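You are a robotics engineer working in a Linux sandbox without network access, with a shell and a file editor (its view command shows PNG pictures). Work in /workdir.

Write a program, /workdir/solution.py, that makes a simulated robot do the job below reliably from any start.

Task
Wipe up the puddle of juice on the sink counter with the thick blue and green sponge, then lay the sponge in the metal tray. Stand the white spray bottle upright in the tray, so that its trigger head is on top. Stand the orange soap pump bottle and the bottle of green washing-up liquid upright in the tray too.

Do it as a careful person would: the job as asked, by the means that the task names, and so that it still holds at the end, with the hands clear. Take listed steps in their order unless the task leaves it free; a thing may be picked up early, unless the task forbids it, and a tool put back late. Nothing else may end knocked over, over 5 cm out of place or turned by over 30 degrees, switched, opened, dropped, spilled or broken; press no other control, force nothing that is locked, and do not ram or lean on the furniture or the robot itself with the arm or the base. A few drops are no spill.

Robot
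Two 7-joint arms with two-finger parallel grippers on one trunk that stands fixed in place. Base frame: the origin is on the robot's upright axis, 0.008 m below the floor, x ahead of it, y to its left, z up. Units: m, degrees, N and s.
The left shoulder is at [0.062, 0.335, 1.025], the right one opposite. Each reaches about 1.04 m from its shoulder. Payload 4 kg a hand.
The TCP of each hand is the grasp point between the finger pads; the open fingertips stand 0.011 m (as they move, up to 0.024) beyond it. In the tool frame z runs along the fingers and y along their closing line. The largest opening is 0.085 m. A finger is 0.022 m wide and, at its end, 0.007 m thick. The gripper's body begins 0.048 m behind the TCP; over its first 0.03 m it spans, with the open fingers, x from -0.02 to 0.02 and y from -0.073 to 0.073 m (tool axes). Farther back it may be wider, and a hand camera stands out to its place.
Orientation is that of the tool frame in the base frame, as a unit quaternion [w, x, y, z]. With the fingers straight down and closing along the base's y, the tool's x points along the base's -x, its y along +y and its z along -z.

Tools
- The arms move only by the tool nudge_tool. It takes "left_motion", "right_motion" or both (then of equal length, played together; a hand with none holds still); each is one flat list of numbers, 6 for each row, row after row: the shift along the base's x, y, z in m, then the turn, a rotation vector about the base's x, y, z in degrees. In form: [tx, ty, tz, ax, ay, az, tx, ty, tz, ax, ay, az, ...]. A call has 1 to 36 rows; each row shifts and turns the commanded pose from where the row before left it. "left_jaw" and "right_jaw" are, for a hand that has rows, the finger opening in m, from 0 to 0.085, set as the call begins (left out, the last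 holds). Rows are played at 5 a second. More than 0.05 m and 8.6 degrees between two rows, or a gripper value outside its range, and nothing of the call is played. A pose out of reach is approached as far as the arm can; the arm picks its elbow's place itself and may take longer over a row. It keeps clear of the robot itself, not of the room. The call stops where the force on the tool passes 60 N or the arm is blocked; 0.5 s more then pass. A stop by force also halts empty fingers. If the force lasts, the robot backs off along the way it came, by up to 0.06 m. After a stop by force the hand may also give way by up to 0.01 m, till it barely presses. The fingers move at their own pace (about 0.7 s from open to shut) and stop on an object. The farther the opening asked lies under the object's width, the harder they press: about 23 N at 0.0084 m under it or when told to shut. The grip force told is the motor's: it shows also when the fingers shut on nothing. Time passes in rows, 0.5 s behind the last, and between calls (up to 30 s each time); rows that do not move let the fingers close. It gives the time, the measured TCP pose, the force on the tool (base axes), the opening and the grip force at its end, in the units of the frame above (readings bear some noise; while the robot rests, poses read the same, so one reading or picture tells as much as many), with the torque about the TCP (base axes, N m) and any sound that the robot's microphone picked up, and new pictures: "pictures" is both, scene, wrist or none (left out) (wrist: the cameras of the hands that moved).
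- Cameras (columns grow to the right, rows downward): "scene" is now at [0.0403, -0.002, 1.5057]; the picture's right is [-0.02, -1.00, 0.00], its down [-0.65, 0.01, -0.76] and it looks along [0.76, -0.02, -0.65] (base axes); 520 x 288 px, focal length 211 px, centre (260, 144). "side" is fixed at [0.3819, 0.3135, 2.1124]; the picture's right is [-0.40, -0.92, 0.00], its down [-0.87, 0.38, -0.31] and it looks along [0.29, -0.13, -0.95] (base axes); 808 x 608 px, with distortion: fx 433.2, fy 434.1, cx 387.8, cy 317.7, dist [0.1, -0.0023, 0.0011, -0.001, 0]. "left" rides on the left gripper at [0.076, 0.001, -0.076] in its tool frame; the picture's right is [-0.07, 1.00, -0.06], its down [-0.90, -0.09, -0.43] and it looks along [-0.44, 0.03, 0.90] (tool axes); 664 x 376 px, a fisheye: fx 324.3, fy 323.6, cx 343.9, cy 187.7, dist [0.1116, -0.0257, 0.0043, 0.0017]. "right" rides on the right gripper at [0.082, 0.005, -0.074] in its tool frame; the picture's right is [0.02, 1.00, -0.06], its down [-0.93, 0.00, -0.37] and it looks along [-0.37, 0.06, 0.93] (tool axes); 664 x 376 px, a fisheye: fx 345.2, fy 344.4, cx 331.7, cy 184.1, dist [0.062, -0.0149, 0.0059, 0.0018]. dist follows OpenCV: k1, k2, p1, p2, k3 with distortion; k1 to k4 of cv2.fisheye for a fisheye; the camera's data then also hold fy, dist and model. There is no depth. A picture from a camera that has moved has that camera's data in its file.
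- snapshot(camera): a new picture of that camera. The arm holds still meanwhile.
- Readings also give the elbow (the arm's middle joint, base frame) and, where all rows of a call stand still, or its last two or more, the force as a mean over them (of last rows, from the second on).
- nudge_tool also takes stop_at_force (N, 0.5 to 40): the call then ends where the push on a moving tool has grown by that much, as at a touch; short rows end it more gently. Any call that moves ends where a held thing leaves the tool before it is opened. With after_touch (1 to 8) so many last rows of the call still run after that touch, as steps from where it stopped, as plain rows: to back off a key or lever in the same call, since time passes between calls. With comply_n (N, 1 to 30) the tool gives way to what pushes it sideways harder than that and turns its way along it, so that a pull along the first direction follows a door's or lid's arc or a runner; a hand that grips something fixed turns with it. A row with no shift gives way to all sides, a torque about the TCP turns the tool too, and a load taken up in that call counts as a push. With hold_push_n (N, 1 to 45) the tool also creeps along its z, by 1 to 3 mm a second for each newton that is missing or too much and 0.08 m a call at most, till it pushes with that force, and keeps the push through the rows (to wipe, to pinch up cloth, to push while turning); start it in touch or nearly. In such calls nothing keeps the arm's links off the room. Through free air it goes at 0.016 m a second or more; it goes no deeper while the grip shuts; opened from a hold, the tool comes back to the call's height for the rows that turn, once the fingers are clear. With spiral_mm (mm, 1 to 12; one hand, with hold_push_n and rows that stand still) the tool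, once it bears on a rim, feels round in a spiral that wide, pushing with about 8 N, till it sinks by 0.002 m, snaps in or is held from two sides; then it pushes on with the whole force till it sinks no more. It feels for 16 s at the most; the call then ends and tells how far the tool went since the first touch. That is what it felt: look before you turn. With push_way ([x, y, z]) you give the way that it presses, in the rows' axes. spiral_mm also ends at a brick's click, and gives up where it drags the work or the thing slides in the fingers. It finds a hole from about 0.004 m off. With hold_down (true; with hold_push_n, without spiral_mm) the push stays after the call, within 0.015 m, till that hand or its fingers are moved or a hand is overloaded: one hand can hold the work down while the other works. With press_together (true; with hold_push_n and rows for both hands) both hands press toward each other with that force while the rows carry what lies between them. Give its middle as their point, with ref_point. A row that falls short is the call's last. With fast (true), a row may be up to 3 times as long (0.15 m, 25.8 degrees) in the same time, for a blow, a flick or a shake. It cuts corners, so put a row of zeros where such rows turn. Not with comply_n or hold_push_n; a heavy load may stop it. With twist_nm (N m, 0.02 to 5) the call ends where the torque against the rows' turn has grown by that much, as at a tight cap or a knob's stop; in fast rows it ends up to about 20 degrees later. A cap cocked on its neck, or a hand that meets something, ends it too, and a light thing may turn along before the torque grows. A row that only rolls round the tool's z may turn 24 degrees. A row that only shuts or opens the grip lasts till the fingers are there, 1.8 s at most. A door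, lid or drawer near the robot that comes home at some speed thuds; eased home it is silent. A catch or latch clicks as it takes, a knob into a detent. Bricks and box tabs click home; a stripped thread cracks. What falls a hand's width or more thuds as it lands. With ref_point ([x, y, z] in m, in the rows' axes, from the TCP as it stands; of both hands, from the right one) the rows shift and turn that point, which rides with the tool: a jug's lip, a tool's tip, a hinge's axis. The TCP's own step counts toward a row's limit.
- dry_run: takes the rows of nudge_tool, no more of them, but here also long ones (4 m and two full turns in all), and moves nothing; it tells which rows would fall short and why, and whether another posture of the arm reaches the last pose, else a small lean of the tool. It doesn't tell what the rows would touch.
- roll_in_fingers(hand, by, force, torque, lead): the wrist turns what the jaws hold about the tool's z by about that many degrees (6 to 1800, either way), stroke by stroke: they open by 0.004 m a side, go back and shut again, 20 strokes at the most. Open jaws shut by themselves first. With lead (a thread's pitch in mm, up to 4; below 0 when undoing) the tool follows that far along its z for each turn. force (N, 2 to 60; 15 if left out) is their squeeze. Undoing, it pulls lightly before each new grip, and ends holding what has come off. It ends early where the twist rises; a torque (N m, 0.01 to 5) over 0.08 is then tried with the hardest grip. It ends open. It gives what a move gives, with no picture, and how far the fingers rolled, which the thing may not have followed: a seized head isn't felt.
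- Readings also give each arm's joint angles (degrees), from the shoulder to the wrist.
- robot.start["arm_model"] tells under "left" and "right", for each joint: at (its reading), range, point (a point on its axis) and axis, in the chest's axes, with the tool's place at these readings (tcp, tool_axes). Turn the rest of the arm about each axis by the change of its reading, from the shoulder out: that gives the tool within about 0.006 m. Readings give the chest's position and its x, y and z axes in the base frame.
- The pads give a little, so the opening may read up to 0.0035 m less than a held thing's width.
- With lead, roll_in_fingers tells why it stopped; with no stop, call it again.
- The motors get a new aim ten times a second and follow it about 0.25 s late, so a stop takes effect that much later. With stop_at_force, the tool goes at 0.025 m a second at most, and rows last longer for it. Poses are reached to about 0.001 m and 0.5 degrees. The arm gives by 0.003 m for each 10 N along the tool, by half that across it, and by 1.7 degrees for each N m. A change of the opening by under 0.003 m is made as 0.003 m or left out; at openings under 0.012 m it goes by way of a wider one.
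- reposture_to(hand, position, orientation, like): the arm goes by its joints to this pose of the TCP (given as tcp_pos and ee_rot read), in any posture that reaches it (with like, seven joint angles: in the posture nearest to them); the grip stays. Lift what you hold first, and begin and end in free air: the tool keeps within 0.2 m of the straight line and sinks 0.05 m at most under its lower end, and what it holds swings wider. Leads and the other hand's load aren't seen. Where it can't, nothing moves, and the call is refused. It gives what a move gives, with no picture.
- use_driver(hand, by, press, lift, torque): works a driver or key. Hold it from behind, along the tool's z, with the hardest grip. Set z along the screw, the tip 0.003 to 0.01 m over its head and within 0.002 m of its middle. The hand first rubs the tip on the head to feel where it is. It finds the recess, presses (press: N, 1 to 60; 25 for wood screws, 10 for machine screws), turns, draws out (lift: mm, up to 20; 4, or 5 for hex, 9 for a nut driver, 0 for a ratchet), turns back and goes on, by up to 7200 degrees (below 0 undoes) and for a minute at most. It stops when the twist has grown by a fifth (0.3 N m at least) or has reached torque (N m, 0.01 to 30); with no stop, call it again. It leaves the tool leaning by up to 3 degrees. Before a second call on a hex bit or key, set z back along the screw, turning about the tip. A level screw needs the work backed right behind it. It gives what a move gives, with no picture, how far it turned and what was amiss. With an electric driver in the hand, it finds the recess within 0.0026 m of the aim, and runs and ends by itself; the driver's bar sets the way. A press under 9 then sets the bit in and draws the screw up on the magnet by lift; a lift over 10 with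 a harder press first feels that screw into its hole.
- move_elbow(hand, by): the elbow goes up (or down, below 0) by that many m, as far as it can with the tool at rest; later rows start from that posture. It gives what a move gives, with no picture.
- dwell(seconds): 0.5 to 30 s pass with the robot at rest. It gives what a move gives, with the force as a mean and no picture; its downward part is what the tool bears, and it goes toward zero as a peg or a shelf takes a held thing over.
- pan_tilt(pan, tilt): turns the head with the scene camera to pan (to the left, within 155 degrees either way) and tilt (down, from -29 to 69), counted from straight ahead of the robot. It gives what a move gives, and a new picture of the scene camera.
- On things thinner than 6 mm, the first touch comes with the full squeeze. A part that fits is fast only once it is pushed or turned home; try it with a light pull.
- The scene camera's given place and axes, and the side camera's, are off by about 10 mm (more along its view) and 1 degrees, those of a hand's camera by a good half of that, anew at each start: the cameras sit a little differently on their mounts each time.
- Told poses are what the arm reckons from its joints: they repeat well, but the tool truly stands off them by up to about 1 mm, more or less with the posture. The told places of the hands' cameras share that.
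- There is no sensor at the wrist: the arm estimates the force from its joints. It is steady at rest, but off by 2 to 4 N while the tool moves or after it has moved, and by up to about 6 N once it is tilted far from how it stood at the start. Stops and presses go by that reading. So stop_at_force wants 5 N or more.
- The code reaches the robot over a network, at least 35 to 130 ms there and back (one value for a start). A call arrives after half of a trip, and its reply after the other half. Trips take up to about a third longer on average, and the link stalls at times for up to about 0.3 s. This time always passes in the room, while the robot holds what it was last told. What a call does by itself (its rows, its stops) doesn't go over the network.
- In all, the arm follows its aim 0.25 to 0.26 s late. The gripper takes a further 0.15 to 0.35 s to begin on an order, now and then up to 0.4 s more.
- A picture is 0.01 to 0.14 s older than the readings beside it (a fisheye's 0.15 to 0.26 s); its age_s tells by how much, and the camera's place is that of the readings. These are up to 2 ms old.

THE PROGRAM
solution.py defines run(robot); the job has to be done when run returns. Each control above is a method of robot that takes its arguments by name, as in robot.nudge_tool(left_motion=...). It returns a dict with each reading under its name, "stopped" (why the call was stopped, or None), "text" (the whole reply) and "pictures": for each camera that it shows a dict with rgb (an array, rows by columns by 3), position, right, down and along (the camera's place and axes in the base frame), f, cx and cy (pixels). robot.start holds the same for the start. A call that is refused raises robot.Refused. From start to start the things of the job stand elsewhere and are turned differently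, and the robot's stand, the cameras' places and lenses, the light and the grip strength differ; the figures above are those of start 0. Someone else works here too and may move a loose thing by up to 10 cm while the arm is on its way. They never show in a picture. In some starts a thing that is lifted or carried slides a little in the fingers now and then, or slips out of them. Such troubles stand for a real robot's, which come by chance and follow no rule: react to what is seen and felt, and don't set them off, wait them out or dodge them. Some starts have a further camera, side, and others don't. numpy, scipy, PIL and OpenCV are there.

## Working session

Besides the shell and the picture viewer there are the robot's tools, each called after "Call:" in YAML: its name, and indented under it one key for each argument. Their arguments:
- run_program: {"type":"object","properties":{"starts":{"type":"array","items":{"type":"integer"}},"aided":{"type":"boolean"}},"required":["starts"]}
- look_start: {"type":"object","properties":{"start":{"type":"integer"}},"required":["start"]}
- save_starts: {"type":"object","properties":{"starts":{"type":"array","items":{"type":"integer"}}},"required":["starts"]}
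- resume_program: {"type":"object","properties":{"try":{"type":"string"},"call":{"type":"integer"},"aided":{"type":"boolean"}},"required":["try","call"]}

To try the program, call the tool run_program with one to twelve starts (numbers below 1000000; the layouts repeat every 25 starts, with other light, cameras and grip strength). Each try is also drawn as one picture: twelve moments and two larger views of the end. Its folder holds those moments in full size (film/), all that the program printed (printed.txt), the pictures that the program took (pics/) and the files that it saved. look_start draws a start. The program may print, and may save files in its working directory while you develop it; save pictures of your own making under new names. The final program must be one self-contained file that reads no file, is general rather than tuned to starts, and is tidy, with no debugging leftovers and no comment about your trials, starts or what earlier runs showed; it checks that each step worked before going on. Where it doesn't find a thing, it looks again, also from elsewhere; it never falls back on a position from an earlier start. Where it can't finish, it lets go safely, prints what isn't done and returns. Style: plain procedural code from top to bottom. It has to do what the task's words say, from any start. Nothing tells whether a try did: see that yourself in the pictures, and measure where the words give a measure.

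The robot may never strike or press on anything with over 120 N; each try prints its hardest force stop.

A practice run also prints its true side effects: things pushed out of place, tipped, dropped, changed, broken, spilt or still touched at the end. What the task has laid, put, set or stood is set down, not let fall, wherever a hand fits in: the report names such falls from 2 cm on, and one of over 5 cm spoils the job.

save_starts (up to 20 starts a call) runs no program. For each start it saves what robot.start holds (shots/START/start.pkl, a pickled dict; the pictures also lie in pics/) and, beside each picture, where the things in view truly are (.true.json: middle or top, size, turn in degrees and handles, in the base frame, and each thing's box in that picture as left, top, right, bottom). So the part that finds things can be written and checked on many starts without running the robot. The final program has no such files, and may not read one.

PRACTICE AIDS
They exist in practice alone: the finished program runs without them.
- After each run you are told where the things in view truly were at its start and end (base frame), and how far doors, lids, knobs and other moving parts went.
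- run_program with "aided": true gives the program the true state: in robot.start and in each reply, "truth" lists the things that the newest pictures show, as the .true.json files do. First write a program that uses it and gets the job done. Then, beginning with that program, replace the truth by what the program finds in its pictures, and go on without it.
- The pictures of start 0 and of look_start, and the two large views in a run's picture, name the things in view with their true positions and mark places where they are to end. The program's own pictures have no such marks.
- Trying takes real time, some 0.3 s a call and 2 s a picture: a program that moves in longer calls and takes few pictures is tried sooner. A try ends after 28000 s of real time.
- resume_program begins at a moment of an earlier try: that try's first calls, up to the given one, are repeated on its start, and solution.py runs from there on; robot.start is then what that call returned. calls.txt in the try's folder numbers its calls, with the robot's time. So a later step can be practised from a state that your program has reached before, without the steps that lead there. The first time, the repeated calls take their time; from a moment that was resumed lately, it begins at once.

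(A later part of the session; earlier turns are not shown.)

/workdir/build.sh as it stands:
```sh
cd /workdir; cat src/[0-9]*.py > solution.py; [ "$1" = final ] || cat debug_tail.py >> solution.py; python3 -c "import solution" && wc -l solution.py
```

```bash
cd /workdir && cat src/55_plan.py src/60_act.py
```

```text
# ---------------------------------------------------------------- planning to move a thing

def grasps(point, headings, pitches, width, opening, cost, skews=((0, 0, 0),), short=0.008):
    """Ways to pinch a thing at a point of its own frame. With a skew the hand comes turned by
    that much, and the thing turns into line as the fingers close."""
    result = []
    for heading, pitch, roll in grid(headings, pitches, (0, 180)):
        axes = tool_axes(heading, pitch) @ turn_about_z(roll)
        result += [SimpleNamespace(arrival=backed(pose(point, turn(skew) @ axes), short),
                                   grip=backed(pose(point, axes), short), width=width, opening=opening,
                                   cost=cost + 0.6 * (roll > 0)) for skew in skews if pitch < 90 or roll == 0]
    return result


def lying_grasps(name, height, width, cost=0):
    """Ways to pinch a lying bottle at this height. A hand that leans aside opens less, to stay off the counter."""
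    result = []
    for lean in (-40, -30, -15, 0, 15, 30, 40):
        opening = min(width + 0.042 - 0.0008 * abs(lean), OPEN)
        boxes = hand_boxes(opening)
        for grasp in grasps((0, 0, height), (lean - 90, lean + 90), (-50, -35, -15, 12, 25, 40, 55, 68), width,
                            opening, cost + abs(lean) / 15, short=0.008 + 0.0002 * abs(lean)):
            points = transform(np.linalg.inv(grasp.grip), BULK[name])[:, None]
            if not ((points > boxes[:, 0] - 0.002) & (points < boxes[:, 1] + 0.002)).all(2).any():
                result.append(grasp)
    return result


# The fingers stay clear of the trigger and the pump; headings count from the nozzle or the spout.
GRASPS = {
    SPONGE: [grasp for lean in (0, 8, 16, 24, 32) for grasp in grasps(
        (0, 0, 0.024), (0, 180), (60, 70, 80, 90), 0.048, OPEN, lean / 25, {(lean, 0, 0), (-lean, 0, 0)})],
    SPRAY: (grasps((0, 0, 0.252), [0], range(10, 91, 10), 0.024, 0.07, 0)
            + grasps((0, 0, 0.252), [180], range(50, 91, 10), 0.024, 0.07, 0)
            + grasps((0.01, 0, 0.254), [180], range(10, 41, 10), 0.024, 0.07, 0.2)
            + grasps((0, 0, 0.197), range(-30, 31, 15), [8], 0.029, 0.075, 0.1)
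            + grasps((0, 0, 0.196), (-45, 45), [8], 0.029, 0.075, 0.3)
            + grasps((0, 0, 0.185), (-105, -90, -75, -60, 60, 75, 90, 105), [10], 0.036, 0.07, 0.8)),
    SOAP: (grasps((0, 0, 0.13), np.arange(0, 360, 15) - 127, [12], 0.026, 0.075, 0.2)
           + grasps((0, 0, 0.13), np.arange(-105, 106, 15) - 127, [20], 0.026, 0.075, 0)
           + grasps((0, 0, 0.13), np.arange(-75, 76, 15) - 127, [32], 0.026, 0.075, 0)
           + grasps((0, 0, 0.13), np.arange(-30, 31, 15) - 127, (45, 60), 0.026, 0.075, 0.2)),
    LIQUID: grasps((0, 0, 0.19), range(0, 360, 15), (12, 22, 35, 50, 70), 0.031, 0.075, 0),
}
LYING_GRASPS = {SPRAY: lying_grasps(SPRAY, 0.185, 0.034),
                SOAP: lying_grasps(SOAP, 0.13, 0.026) + lying_grasps(SOAP, 0.04, 0.064, 3),
                LIQUID: lying_grasps(LIQUID, 0.19, 0.031)}


def level_of(name, poses):
    """The height of a thing's lowest point."""
    return transform(poses, corners(SHAPES[name]))[..., 2].min(-1)


def at_level(name, poses, height):
    return shifted(poses, np.multiply.outer(height - level_of(name, poses), UP))


def upright(place):
    """The pose with the least turn that brings the thing's top up."""
    axis = np.cross(place[:3, 2], UP)
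    return pose(place[:3, 3], turn(axis / (length(axis) + 1e-9) * tilt_of(place)) @ place[:3, :3])


def settled(world, name, place):
    """The pose with the least turn in which the thing can rest, standing or lying."""
    rests = [pose(axes=rest[:3, :3]) for rest in resting_poses(world, name, True)]
    rest = min(rests, key=lambda rest: tilt_of(place @ rest.T))
    return upright(place @ rest.T) @ rest


def make_goals(poses, costs, sweep=((0, 0, 0),)):
    """Where a thing may go and at what cost; the sweep is a way that it has to slide from there."""
    return SimpleNamespace(poses=poses, costs=costs, sweep=pose(sweep))


def free_corners(world, name):
    """The corners of the tray that no other thing stands near."""
    taken = [(place - world.things[TRAY])[:3, 3] @ world.things[TRAY][:3, :2] for other, place in world.things.items()
             if other not in (name, TRAY) and depth_in_tray(world, place[:3, 3]) > 0]
    return [corner for corner in TRAY_CORNERS if not any((spot * corner > 0).all() for spot in taken)]


def tray_goals(world, name, wanted):
    """Upright poses near some corners of the tray."""
    table = grid(np.arange(0, 360, 15), (0.024, 0.045, 0.08, 0.12), (0.024, 0.045), range(len(wanted)))
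    spins, insets, corner = turn_about_z(table[:, 0]), table[:, 1:3], np.array(wanted)[np.int32(table[:, 3])]
    footprints = (SHAPES[name][0][1] @ np.swapaxes(spins, 1, 2)).max(1)[:, :2]
    spots = corner * (corners(world.shapes[TRAY]).max(0)[:2] - footprints - insets)
    poses = world.things[TRAY] @ pose(np.c_[spots, np.full(len(spots), TRAY_FLOOR)], spins)
    depth = poses[:, :3, 3] @ world.wallward - world.front
    return make_goals(poses, 6 * insets.sum(1) + (3 * depth if name == SPONGE else 5 * ramp(depth, 0.02, -0.03)))


def rim_distance(world, name, poses):
    """How far the foot of a thing, or all of it if it lies, keeps from the tray's rim, seen from above."""
    points = SHAPES[name][0][1] if tilt_of(poses[0]) < 45 else BULK[name][::5]
    depths = depth_in_tray(world, transform(poses, points))
    return np.maximum(depths.min(1), -depths.max(1))


def spare_goals(world, name, places, extra_cost):
    """Poses on level ground, shifted and turned from these places, for setting a thing down in between."""
    offsets = np.linspace(-1, 1, 19)
    table, kept = grid(*[0.42 * offsets * abs(offsets) ** 0.5] * 2, [0], np.arange(0, 360, 45)), []
    for place in places:
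        poses = pose(at_level(name, place, world.height)[:3, 3] + table[:, :3],
                     turn_about_z(table[:, 3]) @ place[:3, :3])
        middles = transform(poses, [SHAPES[name][0][1].mean(0)])[:, 0]
        poses[:, 2, 3] += TRAY_FLOOR * (depth_in_tray(world, middles) > 0)
        clear = np.minimum(rim_distance(world, name, poses) - 0.004, middles @ world.wallward - world.front - 0.02)
        costs = cramp(np.minimum(clear, ROOM)) + 10 * (clear < 0) + extra_cost(poses)
        best = np.argsort(costs)[:400]
        kept.append((poses[best], costs[best]))
    return make_goals(*map(np.concatenate, zip(*kept)))


def carry_paths(world, hold, tool, goal):
    """Ways for a hand to lift its thing and bring it above a goal; the direct one comes first."""
    end = goal @ hold.grip
    middle, across = blend(tool, end, [0.5])[0], direction(heading_of((end - tool)[:3, 3]) + 90)
    inward = -0.12 * direction(heading_of(middle[:3, 3] - world.arms[hold.hand].shoulder))
    detours = [([], LIFT), ([], 0.07), ([shifted(tool, inward)], LIFT), ([shifted(end, inward)], LIFT)]
    detours += [([shifted(middle, aside * across)], LIFT) for aside in (-0.16, -0.07, 0.07, 0.16)]
    return [np.r_[[tool], at_level(hold.name, steps([tool, *via, end]) @ np.linalg.inv(hold.grip),
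                                   world.height + height) @ hold.grip] for via, height in detours]


def plan_carry(world, hold, joints, tool, goals):
    """The way from this tool pose to the best of the goals, for a thing in the hand. The goals are
    judged in stages, the cheapest first: by the reach, by the room there, and by the way there."""
    arm, points, things = world.arms[hold.hand], obstacles(world, hold.name), obstacles(world, hold.name, rim=False)

    def crowding(tools, opening):
        cost = (hand_cramp(world, hold.hand, tools, opening, points)
                + cramp(gaps(world, BOXES[hold.name], tools @ np.linalg.inv(hold.grip), things)))
        return np.minimum(cost, 2 * HOPELESS)

    def cost_along(tools):
        away = ramp(length((tools - tool)[:, :2, 3]), 0.005, 0.05)
        return away * (crowding(tools, hold.width) + np.minimum(strain(arm, tools, hold.name), 10) / 2)

    ends = goals.poses[:, None] @ goals.sweep @ hold.grip
    ends = np.concatenate([ends, backed(ends[:, -1:], 0.06)], 1)
    stations = np.concatenate([ends, shifted(ends[:, :1], LIFT * UP)], 1)
    spins = turn_between(tool, ends[:, 0])
    costs = goals.costs + strain(arm, stations, hold.name).max(1) + length(spins) / 300
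    best, judged, tried = SimpleNamespace(cost=np.inf), set(), 0
    while costs.min() < min(best.cost, HOPELESS) and len(judged) < 80 and tried < min(2 + best.cost / 4, 8):
        index = np.argmin(costs)
        alike = (length(spins - spins[index]) < 20) & (length((goals.poses - goals.poses[index])[:, :3, 3]) < 0.04)
        if index not in judged:
            judged.add(index)
            extra = crowding(ends[index], hold.width + 0.025).max()
            costs[index] += extra
            costs[alike] += 0.2 * (extra > 10)
            continue
        paths = carry_paths(world, hold, tool, goals.poses[index])
        direct = cost_along(steps(paths[0])).max() < 0.3
        way = best_path(world, hold.hand, joints, paths[:1] if direct else paths, cost_along, points)
        if way.cost + costs[index] < best.cost and track(arm, way.joints, steps([way.path[-1], *ends[index]])):
            best = SimpleNamespace(cost=way.cost + costs[index], path=way.path, goal=goals.poses[index])
        costs[alike] += 0.3
        costs[index], tried = np.inf, tried + 1
    return best


def plan_pick(world, name, goals, effort=4):
    """The best hand and grasp for bringing a thing to one of the goals, and the way there."""
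    place, points, options = world.things[name], obstacles(world, name), []
    choices = LYING_GRASPS[name] if name in BOTTLES and tilt_of(place) > 45 else GRASPS[name]
    arrivals = place @ np.array([grasp.arrival for grasp in choices])
    for hand in HANDS:
        arm = world.arms[hand]
        stations = np.stack([arrivals, backed(arrivals, HOVER), shifted(arrivals, LIFT * UP)], 1)
        for grasp, tools, cost in zip(choices, stations, strain(arm, stations, name).max(1)):
            if np.isfinite(cost):
                cost += (grasp.cost + hand_cramp(world, hand, tools[:2], grasp.opening, points).max()
                         + length(turn_between(forward(arm, ready_joints(arm, tools[1]))[0], tools[0])) / 200)
                least = np.min(goals.costs + strain(arm, goals.poses @ grasp.grip, name))
                options.append((cost + least, cost, hand, grasp, tools[0]))
    best, found = SimpleNamespace(cost=np.inf), 0
    for _, cost, hand, grasp, arrival in sorted(options, key=lambda option: option[0])[:16]:
        if found >= effort:
            break
        route = plan_route(world, hand, backed(arrival, HOVER), grasp.opening)
        closed_in = route.path is not None and track(world.arms[hand], route.joints, steps([route.path[-1], arrival]))
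        if closed_in:
            hold = SimpleNamespace(name=name, hand=hand, grip=grasp.grip, taken=grasp.grip, width=grasp.width)
            carry = plan_carry(world, hold, closed_in[0], arrival, goals)
            found += (carry.cost < HOPELESS) / max(1, carry.cost / 2)
            if cost + route.cost + carry.cost < best.cost:
                best = SimpleNamespace(cost=cost + route.cost + carry.cost, hold=hold, opening=grasp.opening,
                                       route=route.path, arrival=arrival, goal=carry.goal)
    return best


def choose_corner(world, names, later):
    """Which of these things goes into which corner of the tray now, so that the later ones fit too.
    The corner is None if there is no direct way."""
    choices = []
    for name in names:
        for corner in free_corners(world, name):
            plan = plan_pick(world, name, tray_goals(world, name, [corner]), effort=1)
            if plan.cost < HOPELESS:
                after = SimpleNamespace(**dict(vars(world), things={**world.things, name: plan.goal}))
                rest = [plan_pick(after, other, tray_goals(after, other, free_corners(after, other)), effort=1).cost
                        for other in later if other != name]
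                choices.append((plan.cost + np.minimum(rest, HOPELESS).sum() + 6 * names.index(name), name, corner))
    return min(choices)[1:] if choices else (names[0], None)


# ---------------------------------------------------------------- moving and looking

# The hand's place as heading and distance from its shoulder, its pitch, and its turn toward the middle.
LOOKOUTS = ((25, 0.36, 36, 15), (-15, 0.5, 48, 5), (25, 0.58, 50, 20), (30, 0.45, 45, -25))


def rows(poses):
    return [float(value) for first, second in zip(poses, poses[1:])
            for value in (*(second - first)[:3, 3], *turn_between(first, second))]


def move(world, hand, path, pace=0.045, **options):
    """Moves a hand through some poses at so many metres a row. Tells whether it was stopped."""
    motion = rows(steps([tool_pose(world.reading, hand), *path], pace, min(8, 1 + 160 * pace))) + [0.0] * 6
    for first in range(0, len(motion), 6 * 36):
        world.reading = world.robot.nudge_tool(**{hand + "_motion": motion[first:first + 6 * 36]}, **options)
        if world.reading["stopped"]:
            return True
    return False


def go(world, hand, path, pace=0.045, **options):
    """A move that has to arrive."""
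    if move(world, hand, path, pace, **options):
        raise RuntimeError(world.reading["stopped"])
    if length((tool_pose(world.reading, hand) - path[-1])[:3, 3]) > 0.012:
        raise RuntimeError("the " + hand + " hand didn't get where it was sent")


def set_jaw(world, hand, opening):
    """Opens or shuts the fingers, and gives the opening that they reach."""
    world.reading = world.robot.nudge_tool(**{hand + "_motion": [0.0] * 6, hand + "_jaw": float(opening)})
    return world.reading[hand + "_width"]


def lookout(world, hand, station=0):
    """One of the poses high over the counter from which the hand's camera overlooks the work."""
    outward, reach, pitch, inward = LOOKOUTS[station]
    side, shoulder = SIDE[hand], world.arms[hand].shoulder
    return pose(shoulder + reach * direction(world.facing + side * outward) + 0.42 * UP,
                tool_axes(world.facing - side * inward, pitch))


def raise_elbow(world, hand):
    """Lifts the elbow if it has sunk sideways."""
    highest = wrist_and_elbow(world.arms[hand], tool_pose(world.reading, hand))[1]
    if world.reading[hand + "_elbow"][2] < highest[2] - 0.012:
        world.reading = world.robot.move_elbow(hand=hand, by=0.3)


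def swing(world, hand, place):
    """Brings an empty hand from one pose high over the things to another, if possible by its
    joints, so that the elbow ends up high and the wrist unwound."""
    x, y, z, w = Rotation.from_matrix(place[:3, :3]).as_quat().tolist()
    try:
        world.reading = world.robot.reposture_to(hand=hand, position=place[:3, 3].tolist(), orientation=[w, x, y, z],
                                                 like=ready_joints(world.arms[hand], place).tolist())
    except world.robot.Refused:
        move(world, hand, [place])


def park(world, hand):
    """Takes an empty hand back to its lookout."""
    now, goal = tool_pose(world.reading, hand), lookout(world, hand)
    if length((goal - now)[:3, 3]) > 0.02:
        route = plan_route(world, hand, now, world.reading[hand + "_width"], joint_angles(world.reading, hand))
        straight_up = [shifted(now, 0.2 * UP), pose(goal[:3, 3], now[:3, :3])]
        move(world, hand, straight_up if route.path is None else route.path)
        if tool_pose(world.reading, hand)[2, 3] > world.height + 0.36:
            swing(world, hand, goal)


def take_pictures(world, cameras=("scene",) + HANDS):
    return [make_view(world, camera, world.robot.snapshot(camera=camera)["pictures"][camera], world.reading)
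            for camera in cameras]


def look(world, cameras=("scene",) + HANDS):
    if world.hold:
        world.things[world.hold.name] = tool_pose(world.reading, world.hold.hand) @ np.linalg.inv(world.hold.grip)
    return [classify(world, view) for view in take_pictures(world, cameras)]


def pictures_from(world, station):
    """Pictures that both hands take from another lookout."""
    for hand in HANDS:
        swing(world, hand, lookout(world, hand, station))
    views = take_pictures(world, HANDS)
    for hand in HANDS:
        swing(world, hand, lookout(world, hand))
    return views


def refresh(world, views):
    """Updates the things that aren't in a hand, and gives the names of those that were seen."""
    return [name for name in LIKE if name in world.things and name != TOWEL
            and not (world.hold and world.hold.name == name) and relocate(world, name, views)]


def take_stock(world, views):
    """Finds all the things, and the puddle. What these pictures don't show is looked for from the
    other lookouts as well. A thing that none of them shows is forgotten."""
    for station in range(1, len(LOOKOUTS) + 1):
        seen, missing = refresh(world, views), []
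        for name in LIKE:
            if name not in seen and not (name == TOWEL and name in world.things) and not search(world, name, views):
                missing.append(name)
        if world.puddle is None:
            world.puddle = find_puddle(world, views, 0.47 if station < len(LOOKOUTS) else 0.4)
        if station == len(LOOKOUTS) or world.puddle and set(missing) <= {TOWEL}:
            break
        views = views + [classify(world, view) for view in pictures_from(world, station)]
    for name in set(missing) - {TRAY}:
        world.things.pop(name, None)


def survey(world):
    """Raises the arms, and finds the counter and all that is on it."""
    start = world.reading
    for hand in HANDS:
        now, shoulder = tool_pose(world.reading, hand), world.arms[hand].shoulder
        lean = turn(20 * direction(heading_of(now[:3, 3] - shoulder) - 90))
        move(world, hand, [pose(shoulder, lean) @ shifted(now, -shoulder)])
    for hand in HANDS:
        swing(world, hand, lookout(world, hand))
    world.reading = world.robot.pan_tilt(pan=world.facing, tilt=40)
    views = [make_view(world, "scene", world.reading["pictures"]["scene"], world.reading)]
    views += take_pictures(world, HANDS) + pictures_from(world, 1)
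    calibrate(world, views + [make_view(world, hand, start["pictures"][hand], start) for hand in HANDS])
    find_counter(world, views)
    take_stock(world, views)
```

```bash
cd /workdir && cat src/70_job.py; cat debug_tail.py
```

```text
# ---------------------------------------------------------------- handling a thing

def pick(world, name, goals):
    """Takes a thing with a grasp that suits the goals, and looks at it twice more on the way in."""
    plan, before = plan_pick(world, name, goals), world.things[name]
    if plan.cost > HOPELESS:
        raise RuntimeError("there is no safe way to take the " + name)
    hand = plan.hold.hand
    swing(world, hand, plan.route[0])
    go(world, hand, plan.route, **{hand + "_jaw": plan.opening})
    for far, near in ((0.08, 0.05), (0.04, 0.02)):
        if name not in refresh(world, look(world)):
            raise RuntimeError("the " + name + " isn't where it was")
        place = world.things[name]
        if name in (SOAP, LIQUID) and tilt_of(place) < 10:
            place = pose(place[:3, 3], before[:3, :3])
        if length((place - before)[:3, 3]) > 0.018 or length(turn_between(before, place)) > 20:
            raise RuntimeError("the " + name + " has been moved")
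        arrival = place @ np.linalg.inv(before) @ plan.arrival
        go(world, hand, [backed(arrival, far), backed(arrival, near)], 0.015)
    move(world, hand, [arrival], 0.005, stop_at_force=12)
    if length((tool_pose(world.reading, hand) - arrival)[:3, 3]) > 0.008:
        raise RuntimeError("the fingers didn't get around the " + name)
    width = set_jaw(world, hand, SPONGE_SQUEEZE if name == SPONGE else 0)
    if not (grips(world, hand) and 0.018 < width < plan.hold.width + 0.015):
        raise RuntimeError("the fingers didn't close on the " + name + " as they should")
    world.hold = plan.hold


def grips(world, hand):
    """Whether the fingers press on something."""
    return world.reading[hand + "_width"] > 0.004 and world.reading[hand + "_grip_force"] > 1.5


def inspect_hold(world):
    """Checks that the thing is still in the hand and how it sits there, and updates the others.
    Gives the pictures."""
    hold = world.hold
    if not grips(world, hold.hand):
        raise RuntimeError("the " + hold.name + " slipped out of the fingers")
    views = look(world)
    world.things[hold.name] = locate_in_hand(world, hold, views)
    hold.grip = np.linalg.inv(world.things[hold.name]) @ tool_pose(world.reading, hold.hand)
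    refresh(world, views)
    return views


def next_leg(world, path):
    """The part of a carrying path up to the next halt: after the lift, before the tray's rim, or
    after a hand's breadth. Over the rim it halts only with a thing that is still being turned upright."""
    hold, path = world.hold, steps(path, 0.015, 4)
    places = path @ np.linalg.inv(hold.grip)
    lifted = level_of(hold.name, places) - world.height - LIFT
    clear = (rim_distance(world, hold.name, places) > 0.015) | (places[:, 2, 2] < 0.95)
    for index in range(2, len(path) - 3):
        if clear[index] and lifted[index] > -0.003 and (lifted[0] < -0.015 or not clear[index + 1] or index > 8):
            return path[:index + 1]
    return path


def carry(world, goals):
    """Brings the held thing gently over one of the goals, and gives that goal. The hold is
    inspected at every halt; a thing that has slid in the fingers is carried no farther."""
    hold = world.hold
    outline = corners(SHAPES[hold.name])
    for _ in range(20):
        raise_elbow(world, hold.hand)
        now = tool_pose(world.reading, hold.hand)
        place = now @ np.linalg.inv(hold.grip)
        plan = plan_carry(world, hold, joint_angles(world.reading, hold.hand), now, goals())
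        if plan.cost > HOPELESS:
            break
        if length((transform(plan.goal, outline) - transform(place, outline))[:, :2]).max() < 0.022:
            go(world, hold.hand, [shifted(plan.goal, max((place - plan.goal)[2, 3], 0.008) * UP) @ hold.grip], 0.01)
            return plan.goal
        leg = next_leg(world, plan.path)
        for stretch in np.array_split(leg, len(leg) // 15 + 1):
            raise_elbow(world, hold.hand)
            go(world, hold.hand, stretch, 0.02)
        inspect_hold(world)
        if (hold.grip - hold.taken)[2, 3] > 0.013:
            raise RuntimeError("the " + hold.name + " has slid in the fingers")
    raise RuntimeError("there is no safe way to carry the " + hold.name)


def touch_down(world, goal):
    """Lowers the held thing onto the surface under it."""
    hold = world.hold
    if not move(world, hold.hand, [shifted(goal @ hold.grip, -0.02 * UP)], 0.004, stop_at_force=6):
        raise RuntimeError("the " + hold.name + " didn't touch down")


def lower(world, hand, depth):
    """Lowers a hand by this much, or until it meets something, and leaves no pressure on that."""
    aim = shifted(tool_pose(world.reading, hand), -depth * UP)
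    if not move(world, hand, [aim], 0.004, stop_at_force=8):
        now = tool_pose(world.reading, hand)
        if (now - aim)[2, 3] > 0.002:
            move(world, hand, [shifted(now, (now - aim)[2, 3] * UP)])


def open_wide(world, hand, name):
    """Opens the fingers around a thing as far as the others and the counter leave room."""
    now, points = tool_pose(world.reading, hand), obstacles(world, name)
    openings = np.linspace(min(world.reading[hand + "_width"] + 0.012, OPEN), OPEN, 6)
    way_out = steps([now, backed(now, 0.085)])
    costs = np.array([hand_cramp(world, hand, way_out, opening, points).max() for opening in openings])
    set_jaw(world, hand, openings[np.argmin(costs - 100 * openings * (costs < 20))])


def level_fingers(world, hand):
    """If one finger is lower than the other, eases the grip and rolls the hand level about that finger."""
    now = tool_pose(world.reading, hand)
    slope = np.degrees(np.arcsin(now[2, 1]))
    if abs(slope) > 4:
        width = set_jaw(world, hand, min(world.reading[hand + "_width"] + 0.007, OPEN))
        finger = now[:3, 3] - np.sign(slope) * width / 2 * now[:3, 1]
        roll = turn(slope * direction(heading_of(now[:3, 1]) + 90))
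        move(world, hand, [pose(finger, roll) @ shifted(now, -finger)], 0.005)


def leave_stem(world, hand):
    """Opens the fingers from the pump's stem, where they have hardly any play. The wrist dips to clear
    the spout, and both fingers bear on the collar, so that they slide off it together."""
    now = tool_pose(world.reading, hand)
    move(world, hand, [pose(now[:3, 3] - 0.007 * UP, turn(3 * np.cross(now[:3, 2], UP)) @ now[:3, :3])], 0.004)
    set_jaw(world, hand, 0.034)


def follows_hand(world, hand, name):
    """Whether a bottle has come along with the open fingers, and if so, notes where it is. It is then
    out of its place, or the soap bottle's orange lies over a pad."""
    views, before = look(world), world.things[name]
    own = next(view for view in views if view.camera == hand)
    for pad in hand_boxes(world.reading[hand + "_width"])[:2]:
        points = transform(tool_pose(world.reading, hand), grid(*np.linspace(*pad, 7)[1:-1].T))
        if name == SOAP and sample(own.colours["orange"], project(own, points)).mean() > 0.2:
            world.things[name] = pose((*points.mean(0)[:2], before[2, 3]), before[:3, :3])
            return True
    place, quality = find(world, name, views, before[:3, 3])
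    if quality < LIKE[name] / 2 or not 0.018 < length((place - before)[:3, 3]) < 0.07:
        return False
    world.things[name] = place
    return True


def leave_standing(world, hand, name):
    """Frees the fingers from a standing bottle, which may hang on one of them by a ledge. They sink
    a little as they open, and again as long as the bottle is seen to follow them."""
    if world.reading[hand + "_width"] < STEM_GRIP:
        leave_stem(world, hand)
    level_fingers(world, hand)
    set_jaw(world, hand, min(world.reading[hand + "_width"] + 0.014, OPEN))
    lower(world, hand, 0.005)
    open_wide(world, hand, name)
    for _ in range(3):
        now = tool_pose(world.reading, hand)
        move(world, hand, [backed(now, 0.025)], 0.01)
        if not follows_hand(world, hand, name):
            break
        lower(world, hand, 0.009 + (tool_pose(world.reading, hand) - now)[2, 3])
        aside = np.clip((world.things[name] - now)[:3, 3] @ now[:3, 1], -0.03, 0.03)
        move(world, hand, [tool_pose(world.reading, hand) @ pose((0, aside, 0))], 0.005)


def release(world, hand):
    """Opens the fingers and draws them away."""
    name, world.hold = world.hold and world.hold.name, None
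    if name in BOTTLES and grips(world, hand) and tilt_of(world.things[name]) < 45:
        leave_standing(world, hand, name)
    else:
        open_wide(world, hand, name)
    move(world, hand, [backed(tool_pose(world.reading, hand), 0.06)], 0.02)


def set_down(world, goals):
    """Brings the held thing to one of the goals, and lets go once it rests there."""
    name, hand = world.hold.name, world.hold.hand
    for _ in range(3):
        goal = carry(world, goals)
        touch_down(world, goal)
        inspect_hold(world)
        place = world.things[name]
        rest = at_level(name, settled(world, name, place), level_of(name, goal))
        if length(turn_between(place, rest)) < (25 if name == SPONGE else 6) and (place - rest)[2, 3] < 0.013:
            world.things[name] = rest
            release(world, hand)
            return
    raise RuntimeError("the " + name + " doesn't come to rest")


def let_go(world):
    """After trouble: sets down what is held, and frees the fingers."""
    if world.hold and grips(world, world.hold.hand):
        name, hand = world.hold.name, world.hold.hand
        try:
            inspect_hold(world)
            world.hold.taken = world.hold.grip
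            place = settled(world, name, world.things[name])
            goals = spare_goals(world, name, [place], lambda poses: 80 * length((poses - place)[:, :2, 3])
                                + 0.08 * length(turn_between(place, poses)))
            set_down(world, lambda: goals)
        except (RuntimeError, world.robot.Refused):
            lower(world, hand, 2 * LIFT)
    for hand in HANDS:
        if grips(world, hand) or world.hold and world.hold.hand == hand:
            release(world, hand)


# ---------------------------------------------------------------- the steps of the job

def needs_wiping(world):
    return world.puddle is not None and not world.puddle.gone and world.puddle.passes < PASSES


def wipe(world):
    """Takes the sponge, sets it down beside the puddle and presses it to and fro across it,
    until no juice is seen any more."""
    puddle, middle = world.puddle, world.puddle.outline.mean(0)
    end = length(puddle.outline - middle).max()
    lane = max(end - 0.025, 0.01)
    strokes = np.array([(0, -end - 0.045, 0), (0, end, 0), (lane, end, 0), (lane, -end, 0), (-lane, -end, 0),
                        (-lane, end, 0), (0, end, 0), (0, -end, 0)])
    sweep = strokes - strokes[0]

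    def goals():
        poses = pose(middle, turn_about_z(np.arange(0, 360, 15))) @ pose(strokes[0])
        on_tray = depth_in_tray(world, transform(poses[:, None] @ pose(sweep), corners(SHAPES[SPONGE])))
        return make_goals(poses, cramp(np.minimum(-on_tray.max((1, 2)), ROOM)), sweep)

    pick(world, SPONGE, goals())
    while needs_wiping(world):
        goal, hand = carry(world, goals), world.hold.hand
        above = tool_pose(world.reading, hand)
        touch_down(world, goal)
        path = shifted(tool_pose(world.reading, hand), sweep @ goal[:3, :3].T)
        if move(world, hand, path, 0.02, hold_push_n=8, push_way=[0, 0, -1]):
            raise RuntimeError(world.reading["stopped"])
        go(world, hand, [shifted(tool_pose(world.reading, hand), 0.03 * UP), above], 0.02)
        puddle.passes, puddle.gone = puddle.passes + 1, not juice_left(world, inspect_hold(world))


def put_in_tray(world, name, corner=None):
    """Takes a thing, unless it is in the hand already, and sets it down upright in the tray."""
    def goals():
        result = tray_goals(world, name, TRAY_CORNERS)
        result.costs += 1.5 * np.resize([corner not in (None, other) for other in TRAY_CORNERS], len(result.costs))
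        return result

    if not world.hold:
        pick(world, name, goals())
    set_down(world, goals)


def handy_goals(world, name):
    """Other places for a thing, near the tray: upright, or else lying close by with its top toward the wall."""
    place = world.things[name]

    def extra_cost(poses):
        tops = transform(poses, [GRASPS[name][0].grip[:3, 3]])[:, 0]
        reach = np.min([length((tops - arm.shoulder)[:, :2]) for arm in world.arms.values()], 0)
        lying = 3 + 4 * ramp(reach, 0.5, 0.7) + 2 * ramp(poses[:, :3, 2] @ world.wallward, 0.7, -0.7)
        unmoved = ramp(length((poses - place)[:, :2, 3]), 0.06, 0)
        return 10 * ramp(-depth_in_tray(world, tops), 0.15, 0.45) + 10 * unmoved + lying * (poses[:, 2, 2] < 0.5)

    return spare_goals(world, name, [upright(place), place], extra_cost)


def bring_nearer(world, name):
    """Moves a thing to where it can be taken with a better grasp."""
    goals = handy_goals(world, name)
    pick(world, name, goals)
    set_down(world, lambda: goals)


def in_tray(world, name):
    if name not in world.things or TRAY not in world.things:
        return False
    place = world.things[name]
    return (depth_in_tray(world, transform(place, SHAPES[name][0][1])).min() > -0.004
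            and (name == SPONGE or tilt_of(place) < 10))


def work(world):
    """Does the steps in their order. After each, and after any trouble, it takes stock and goes on
    with what is still to do; a thing that keeps failing waits until the others are done."""
    attempts = dict.fromkeys((SPONGE,) + BOTTLES, 0)
    while TRAY in world.things:
        wet = needs_wiping(world)
        left = [name for name in attempts if name in world.things and attempts[name] < ATTEMPTS
                and (name == SPONGE and wet or not in_tray(world, name))]
        if not left:
            break
        left = [name for name in left if attempts[name] < ATTEMPTS - 3] or left
        name = left[0]
        try:
            if name == SPONGE and wet:
                wipe(world)
                put_in_tray(world, name)
            else:
                name, corner = choose_corner(world, left if name == SOAP else [name], left)
                if corner:
                    put_in_tray(world, name, corner)
                else:
                    bring_nearer(world, name)
        except (RuntimeError, world.robot.Refused) as trouble:
            print("Trouble:", trouble)
            let_go(world)
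        attempts[name] += 1
        for hand in HANDS:
            park(world, hand)
        take_stock(world, look(world))


def run(robot):
    start = robot.start
    world = SimpleNamespace(robot=robot, reading=start, facing=start["head pan, tilt"][0], hold=None, puddle=None,
                            arms={hand: arm_from_model(start, hand) for hand in HANDS}, things={}, shapes=dict(SHAPES),
                            mounts={camera: np.eye(4) for camera in ("scene",) + HANDS}, casts={})
    survey(world)
    work(world)
    undone = [] if world.puddle and world.puddle.gone else ["the puddle isn't wiped up"]
    for name in (SPONGE,) + BOTTLES:
        if not in_tray(world, name):
            undone.append("the " + name + " isn't in the tray as asked")
    print("Not done: " + "; ".join(undone) + "." if undone else "Done.")


# ================================================================ development logging
import pickle as _pk, time as _time, traceback as _tb
_L = SimpleNamespace(f=None, n=0, truth={}, k=0, clock=0)
_NAMES = {'spray bottle': SPRAY, 'hand soap bottle': SOAP, 'washing-up liquid bottle': LIQUID, 'baking tray': TRAY, 'sponge': SPONGE}
_MID = {SPRAY: (0.003, 0, 0.135), SOAP: (0, 0, 0.069), LIQUID: (0, 0, 0.1015), TRAY: (0, 0, 0.0125), SPONGE: (0, 0, 0.016), TOWEL: (0, 0, 0)}
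def wrap(a): return (a + 180) % 360 - 180
def _log(*a):
    print('%6.1f' % _L.clock, *a, file=_L.f, flush=True)
def _r(v, k=3): return np.round(np.asarray(v, float), k).tolist()
def _err(name, place):
    c = transform(place, [_MID[name]])[0]; t = _L.truth.get(name)
    s = '%s at %s yaw %.0f tilt %.0f' % (name[:6], _r(c), heading_of(place[:3, 0]), tilt_of(place))
    if t: s += ' ERR %s' % np.int32(np.round((c - t['centre']) * 1000)).tolist() + (' dyaw %.0f truetilt %s' % (wrap(2 * (heading_of(place[:3, 0]) - t['yaw'])) / 2, t['tilt']) if 'yaw' in t else '')
    return s
class _Robot:
    def __init__(s, r): s.r, s.start, s.Refused = r, r.start, r.Refused
    def __getattr__(s, name):
        def call(**kw):
            _L.n += 1
            try: rep = getattr(s.r, name)(**kw)
            except s.Refused as e:
                _log('#%d' % _L.n, name, 'REFUSED', e); raise
            _L.clock = rep.get('clock', _L.clock); ch = ''
            for t in rep.get('truth') or []:
                n = _NAMES.get(t['name'])
                if n:
                    o = _L.truth.get(n)
                    if o and (length(np.subtract(o['centre'], t['centre'])) > 0.0025 or abs(o.get('tilt', 0) - t.get('tilt', 0)) > 1): ch += ' T:%s %s y%s t%s' % (n[:4], t['centre'], t.get('yaw'), t.get('tilt'))
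                    _L.truth[n] = t
            if name != 'snapshot':
                h = kw.get('hand') or ('left' if 'left_motion' in kw else 'right')
                _log('#%d' % _L.n, name[:5], h[0], len(kw.get(h + '_motion', [])) // 6, {k: v for k, v in kw.items() if k[-6:] != 'motion' and k not in ('hand', 'position', 'orientation', 'like', 'push_way')} or '', rep[h + '_tcp_pos'], 'F', rep[h + '_force'], 'w', rep[h + '_width'], rep[h + '_grip_force'], 'q', np.int32(rep[h + '_joint angles']).tolist(), (rep['stopped'] or '').replace('the force on the tool changed by as much as was asked', 'FORCE')[11:130], [(k, rep[k]) for k in rep if k not in s.start and 'allow' not in k and k != 'taken' and 'mean f' not in k and 'stopped in' not in k] or '', ch)
            elif ch: _log('#%d' % _L.n, 'snap', ch)
            return rep
        return call
def _dump(world, views, tag):
    _L.k += 1
    w = {k: v for k, v in vars(world).items() if k not in ('robot', 'reading', 'views')}
    strip = lambda r: {k: v for k, v in r.items() if k != 'pictures'}
    vs = [dict({k: x for k, x in vars(v).items() if k not in ('colours', 'hidden')}, reading=strip(v.reading), rgb=cv2.imencode('.png', v.rgb)[1]) for v in views]
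    _pk.dump(dict(world=dict(w, reading=strip(world.reading)), views=vs, truth=dict(_L.truth), call=_L.n), open('look%02d.pkl' % _L.k, 'wb'))
    _log('LOOK', _L.k, tag)
def _hook(name, after):
    f = globals()[name]
    def g(*a, **k):
        r = f(*a, **k); after(r, *a, **k); return r
    globals()[name] = g
_hook('look', lambda r, w, *a, **k: _dump(w, r, ''))
_hook('find_counter', lambda r, w, v: _dump(w, v, 'survey h %.4f front %.3f back %.3f' % (w.height, w.front, w.back)))
_hook('find', lambda r, w, n, *a, **k: _log('  find', k or '', _err(n, r[0]), 'q %.2f' % r[1]))
_hook('relocate', lambda r, w, n, *a, **k: _log('  reloc', r, _err(n, w.things[n])))
_hook('locate_in_hand', lambda r, w, h, v: _log('  INHAND', _err(h.name, r), 'slid %.0f' % (1000 * (np.linalg.inv(r) @ tool_pose(w.reading, h.hand) - h.taken)[2, 3]), '| before', _err(h.name, w.things[h.name])[6:]))
_hook('find_puddle', lambda r, *a, **k: _log('  puddle', r and (_r(r.outline.mean(0)), 'tint %.3f' % r.tint)))
_hook('redness', lambda r, *a: _log('  redness', len(r), _r(np.percentile(np.r_[r, 0], (50, 98)))))
def _plan(p, w, n, *a, **k):
    if 'effort' not in k:
        if not np.isfinite(p.cost): return _log('PICK', n, 'none')
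        g = p.hold.grip
        _log('PICK %s %s az %.0f pitch %.0f h %.3f skew %.0f cost %.1f' % (n, p.hold.hand, heading_of(g[:3, 2] + 1e-3 * g[:3, 0]), np.degrees(np.arcsin(-g[2, 2])), g[2, 3], length(turn_between(w.things[n] @ g, p.arrival)), p.cost))
_hook('plan_pick', _plan)
_run, _print = run, print
def print(*a, **k):
    _print(*a, **k)
    if 'file' not in k: _log('PRINT', *a)
def run(robot):
    _L.f = open('log.txt', 'w'); _L.n = _L.k = 0; _L.truth = {}; t = _time.time()
    try: _run(_Robot(robot))
    except Exception: _log(_tb.format_exc()); raise
    _log('END real %.0f s cpu %.0f s' % (_time.time() - t, _time.process_time()))
```

```bash
cd /workdir && bash build.sh && sed '/def work/d' resume3_tail.py >> solution.py && tail -20 solution.py
```

```text
1682 solution.py
def run(robot):
    _L.f = open('log.txt', 'w'); _L.n = _L.k = 0; _L.truth = {}; t = _time.time()
    try: _run(_Robot(robot))
    except Exception: _log(_tb.format_exc()); raise
    _log('END real %.0f s cpu %.0f s' % (_time.time() - t, _time.process_time()))


# ---- practice harness: goes on from the slip of 035_start5115 (call 148)
def survey(world):
    d = _pk.load(open('/workdir/runs/036_start5115/look23.pkl', 'rb'))
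    vars(world).update({k: v for k, v in d['world'].items() if k != 'reading'})
    tool = tool_pose(world.reading, 'left')
    tool[2, 3] = world.things[SOAP][2, 3] + 0.132
    grip = np.linalg.inv(world.things[SOAP]) @ tool
    _log('GRIP', _r(grip[:3, 3]), 'az', heading_of(grip[:3, 2]), 'pitch', np.degrees(np.arcsin(-grip[2, 2])), world.reading['left_width'], world.reading['left_grip_force'])
    world.hold = SimpleNamespace(name=SOAP, hand='left', grip=grip, taken=grip, width=0.026)
    let_go(world)
    for hand in HANDS:
        park(world, hand)
    take_stock(world, look(world))
```

Call:
resume_program:
  try: "035_start5115"
  call: 148
  aided: true

```text
start 5115: the program ran to its end; ended at 427 s after 184 calls; force stops 0; side effects: none; picture: runs/045_start5115/film.png
truly, at the start (base frame, m): sponge middle [0.733, 0.344, 0.932]; baking tray middle [0.724, -0.095, 0.928], turned 99.0 degrees; spray bottle middle [0.62, -0.502, 1.051], turned 162.0 degrees; hand soap bottle middle [0.936, 0.129, 0.985], turned -3.0 degrees; washing-up liquid bottle middle [0.833, 0.24, 1.017], turned -1.0 degrees
truly, at the end (base frame, m): sponge middle [0.645, -0.016, 0.936]; baking tray middle [0.724, -0.095, 0.928], turned 99.0 degrees; spray bottle middle [0.798, -0.206, 1.055], turned 170.0 degrees; hand soap bottle middle [0.66, -0.225, 0.989], turned -77.0 degrees; washing-up liquid bottle middle [0.763, 0.028, 1.021], turned -34.0 degrees
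truly, parts that move: hand soap pump slides from 0 (shut) to 12 (open) mm: -0 at the start, -0 to 1.8 on the way, -0 at the end; spray bottle trigger turns from 0 (shut) to 20 (open) degrees: -0 at the start, -0 to -0 on the way, -0 at the end; hanging paper towel turns from 0 (shut) to 50 (open) degrees: -0 at the start, -0 to -0 on the way, -0 at the end
Trouble: the soap bottle has slid in the fingers
Done.
```

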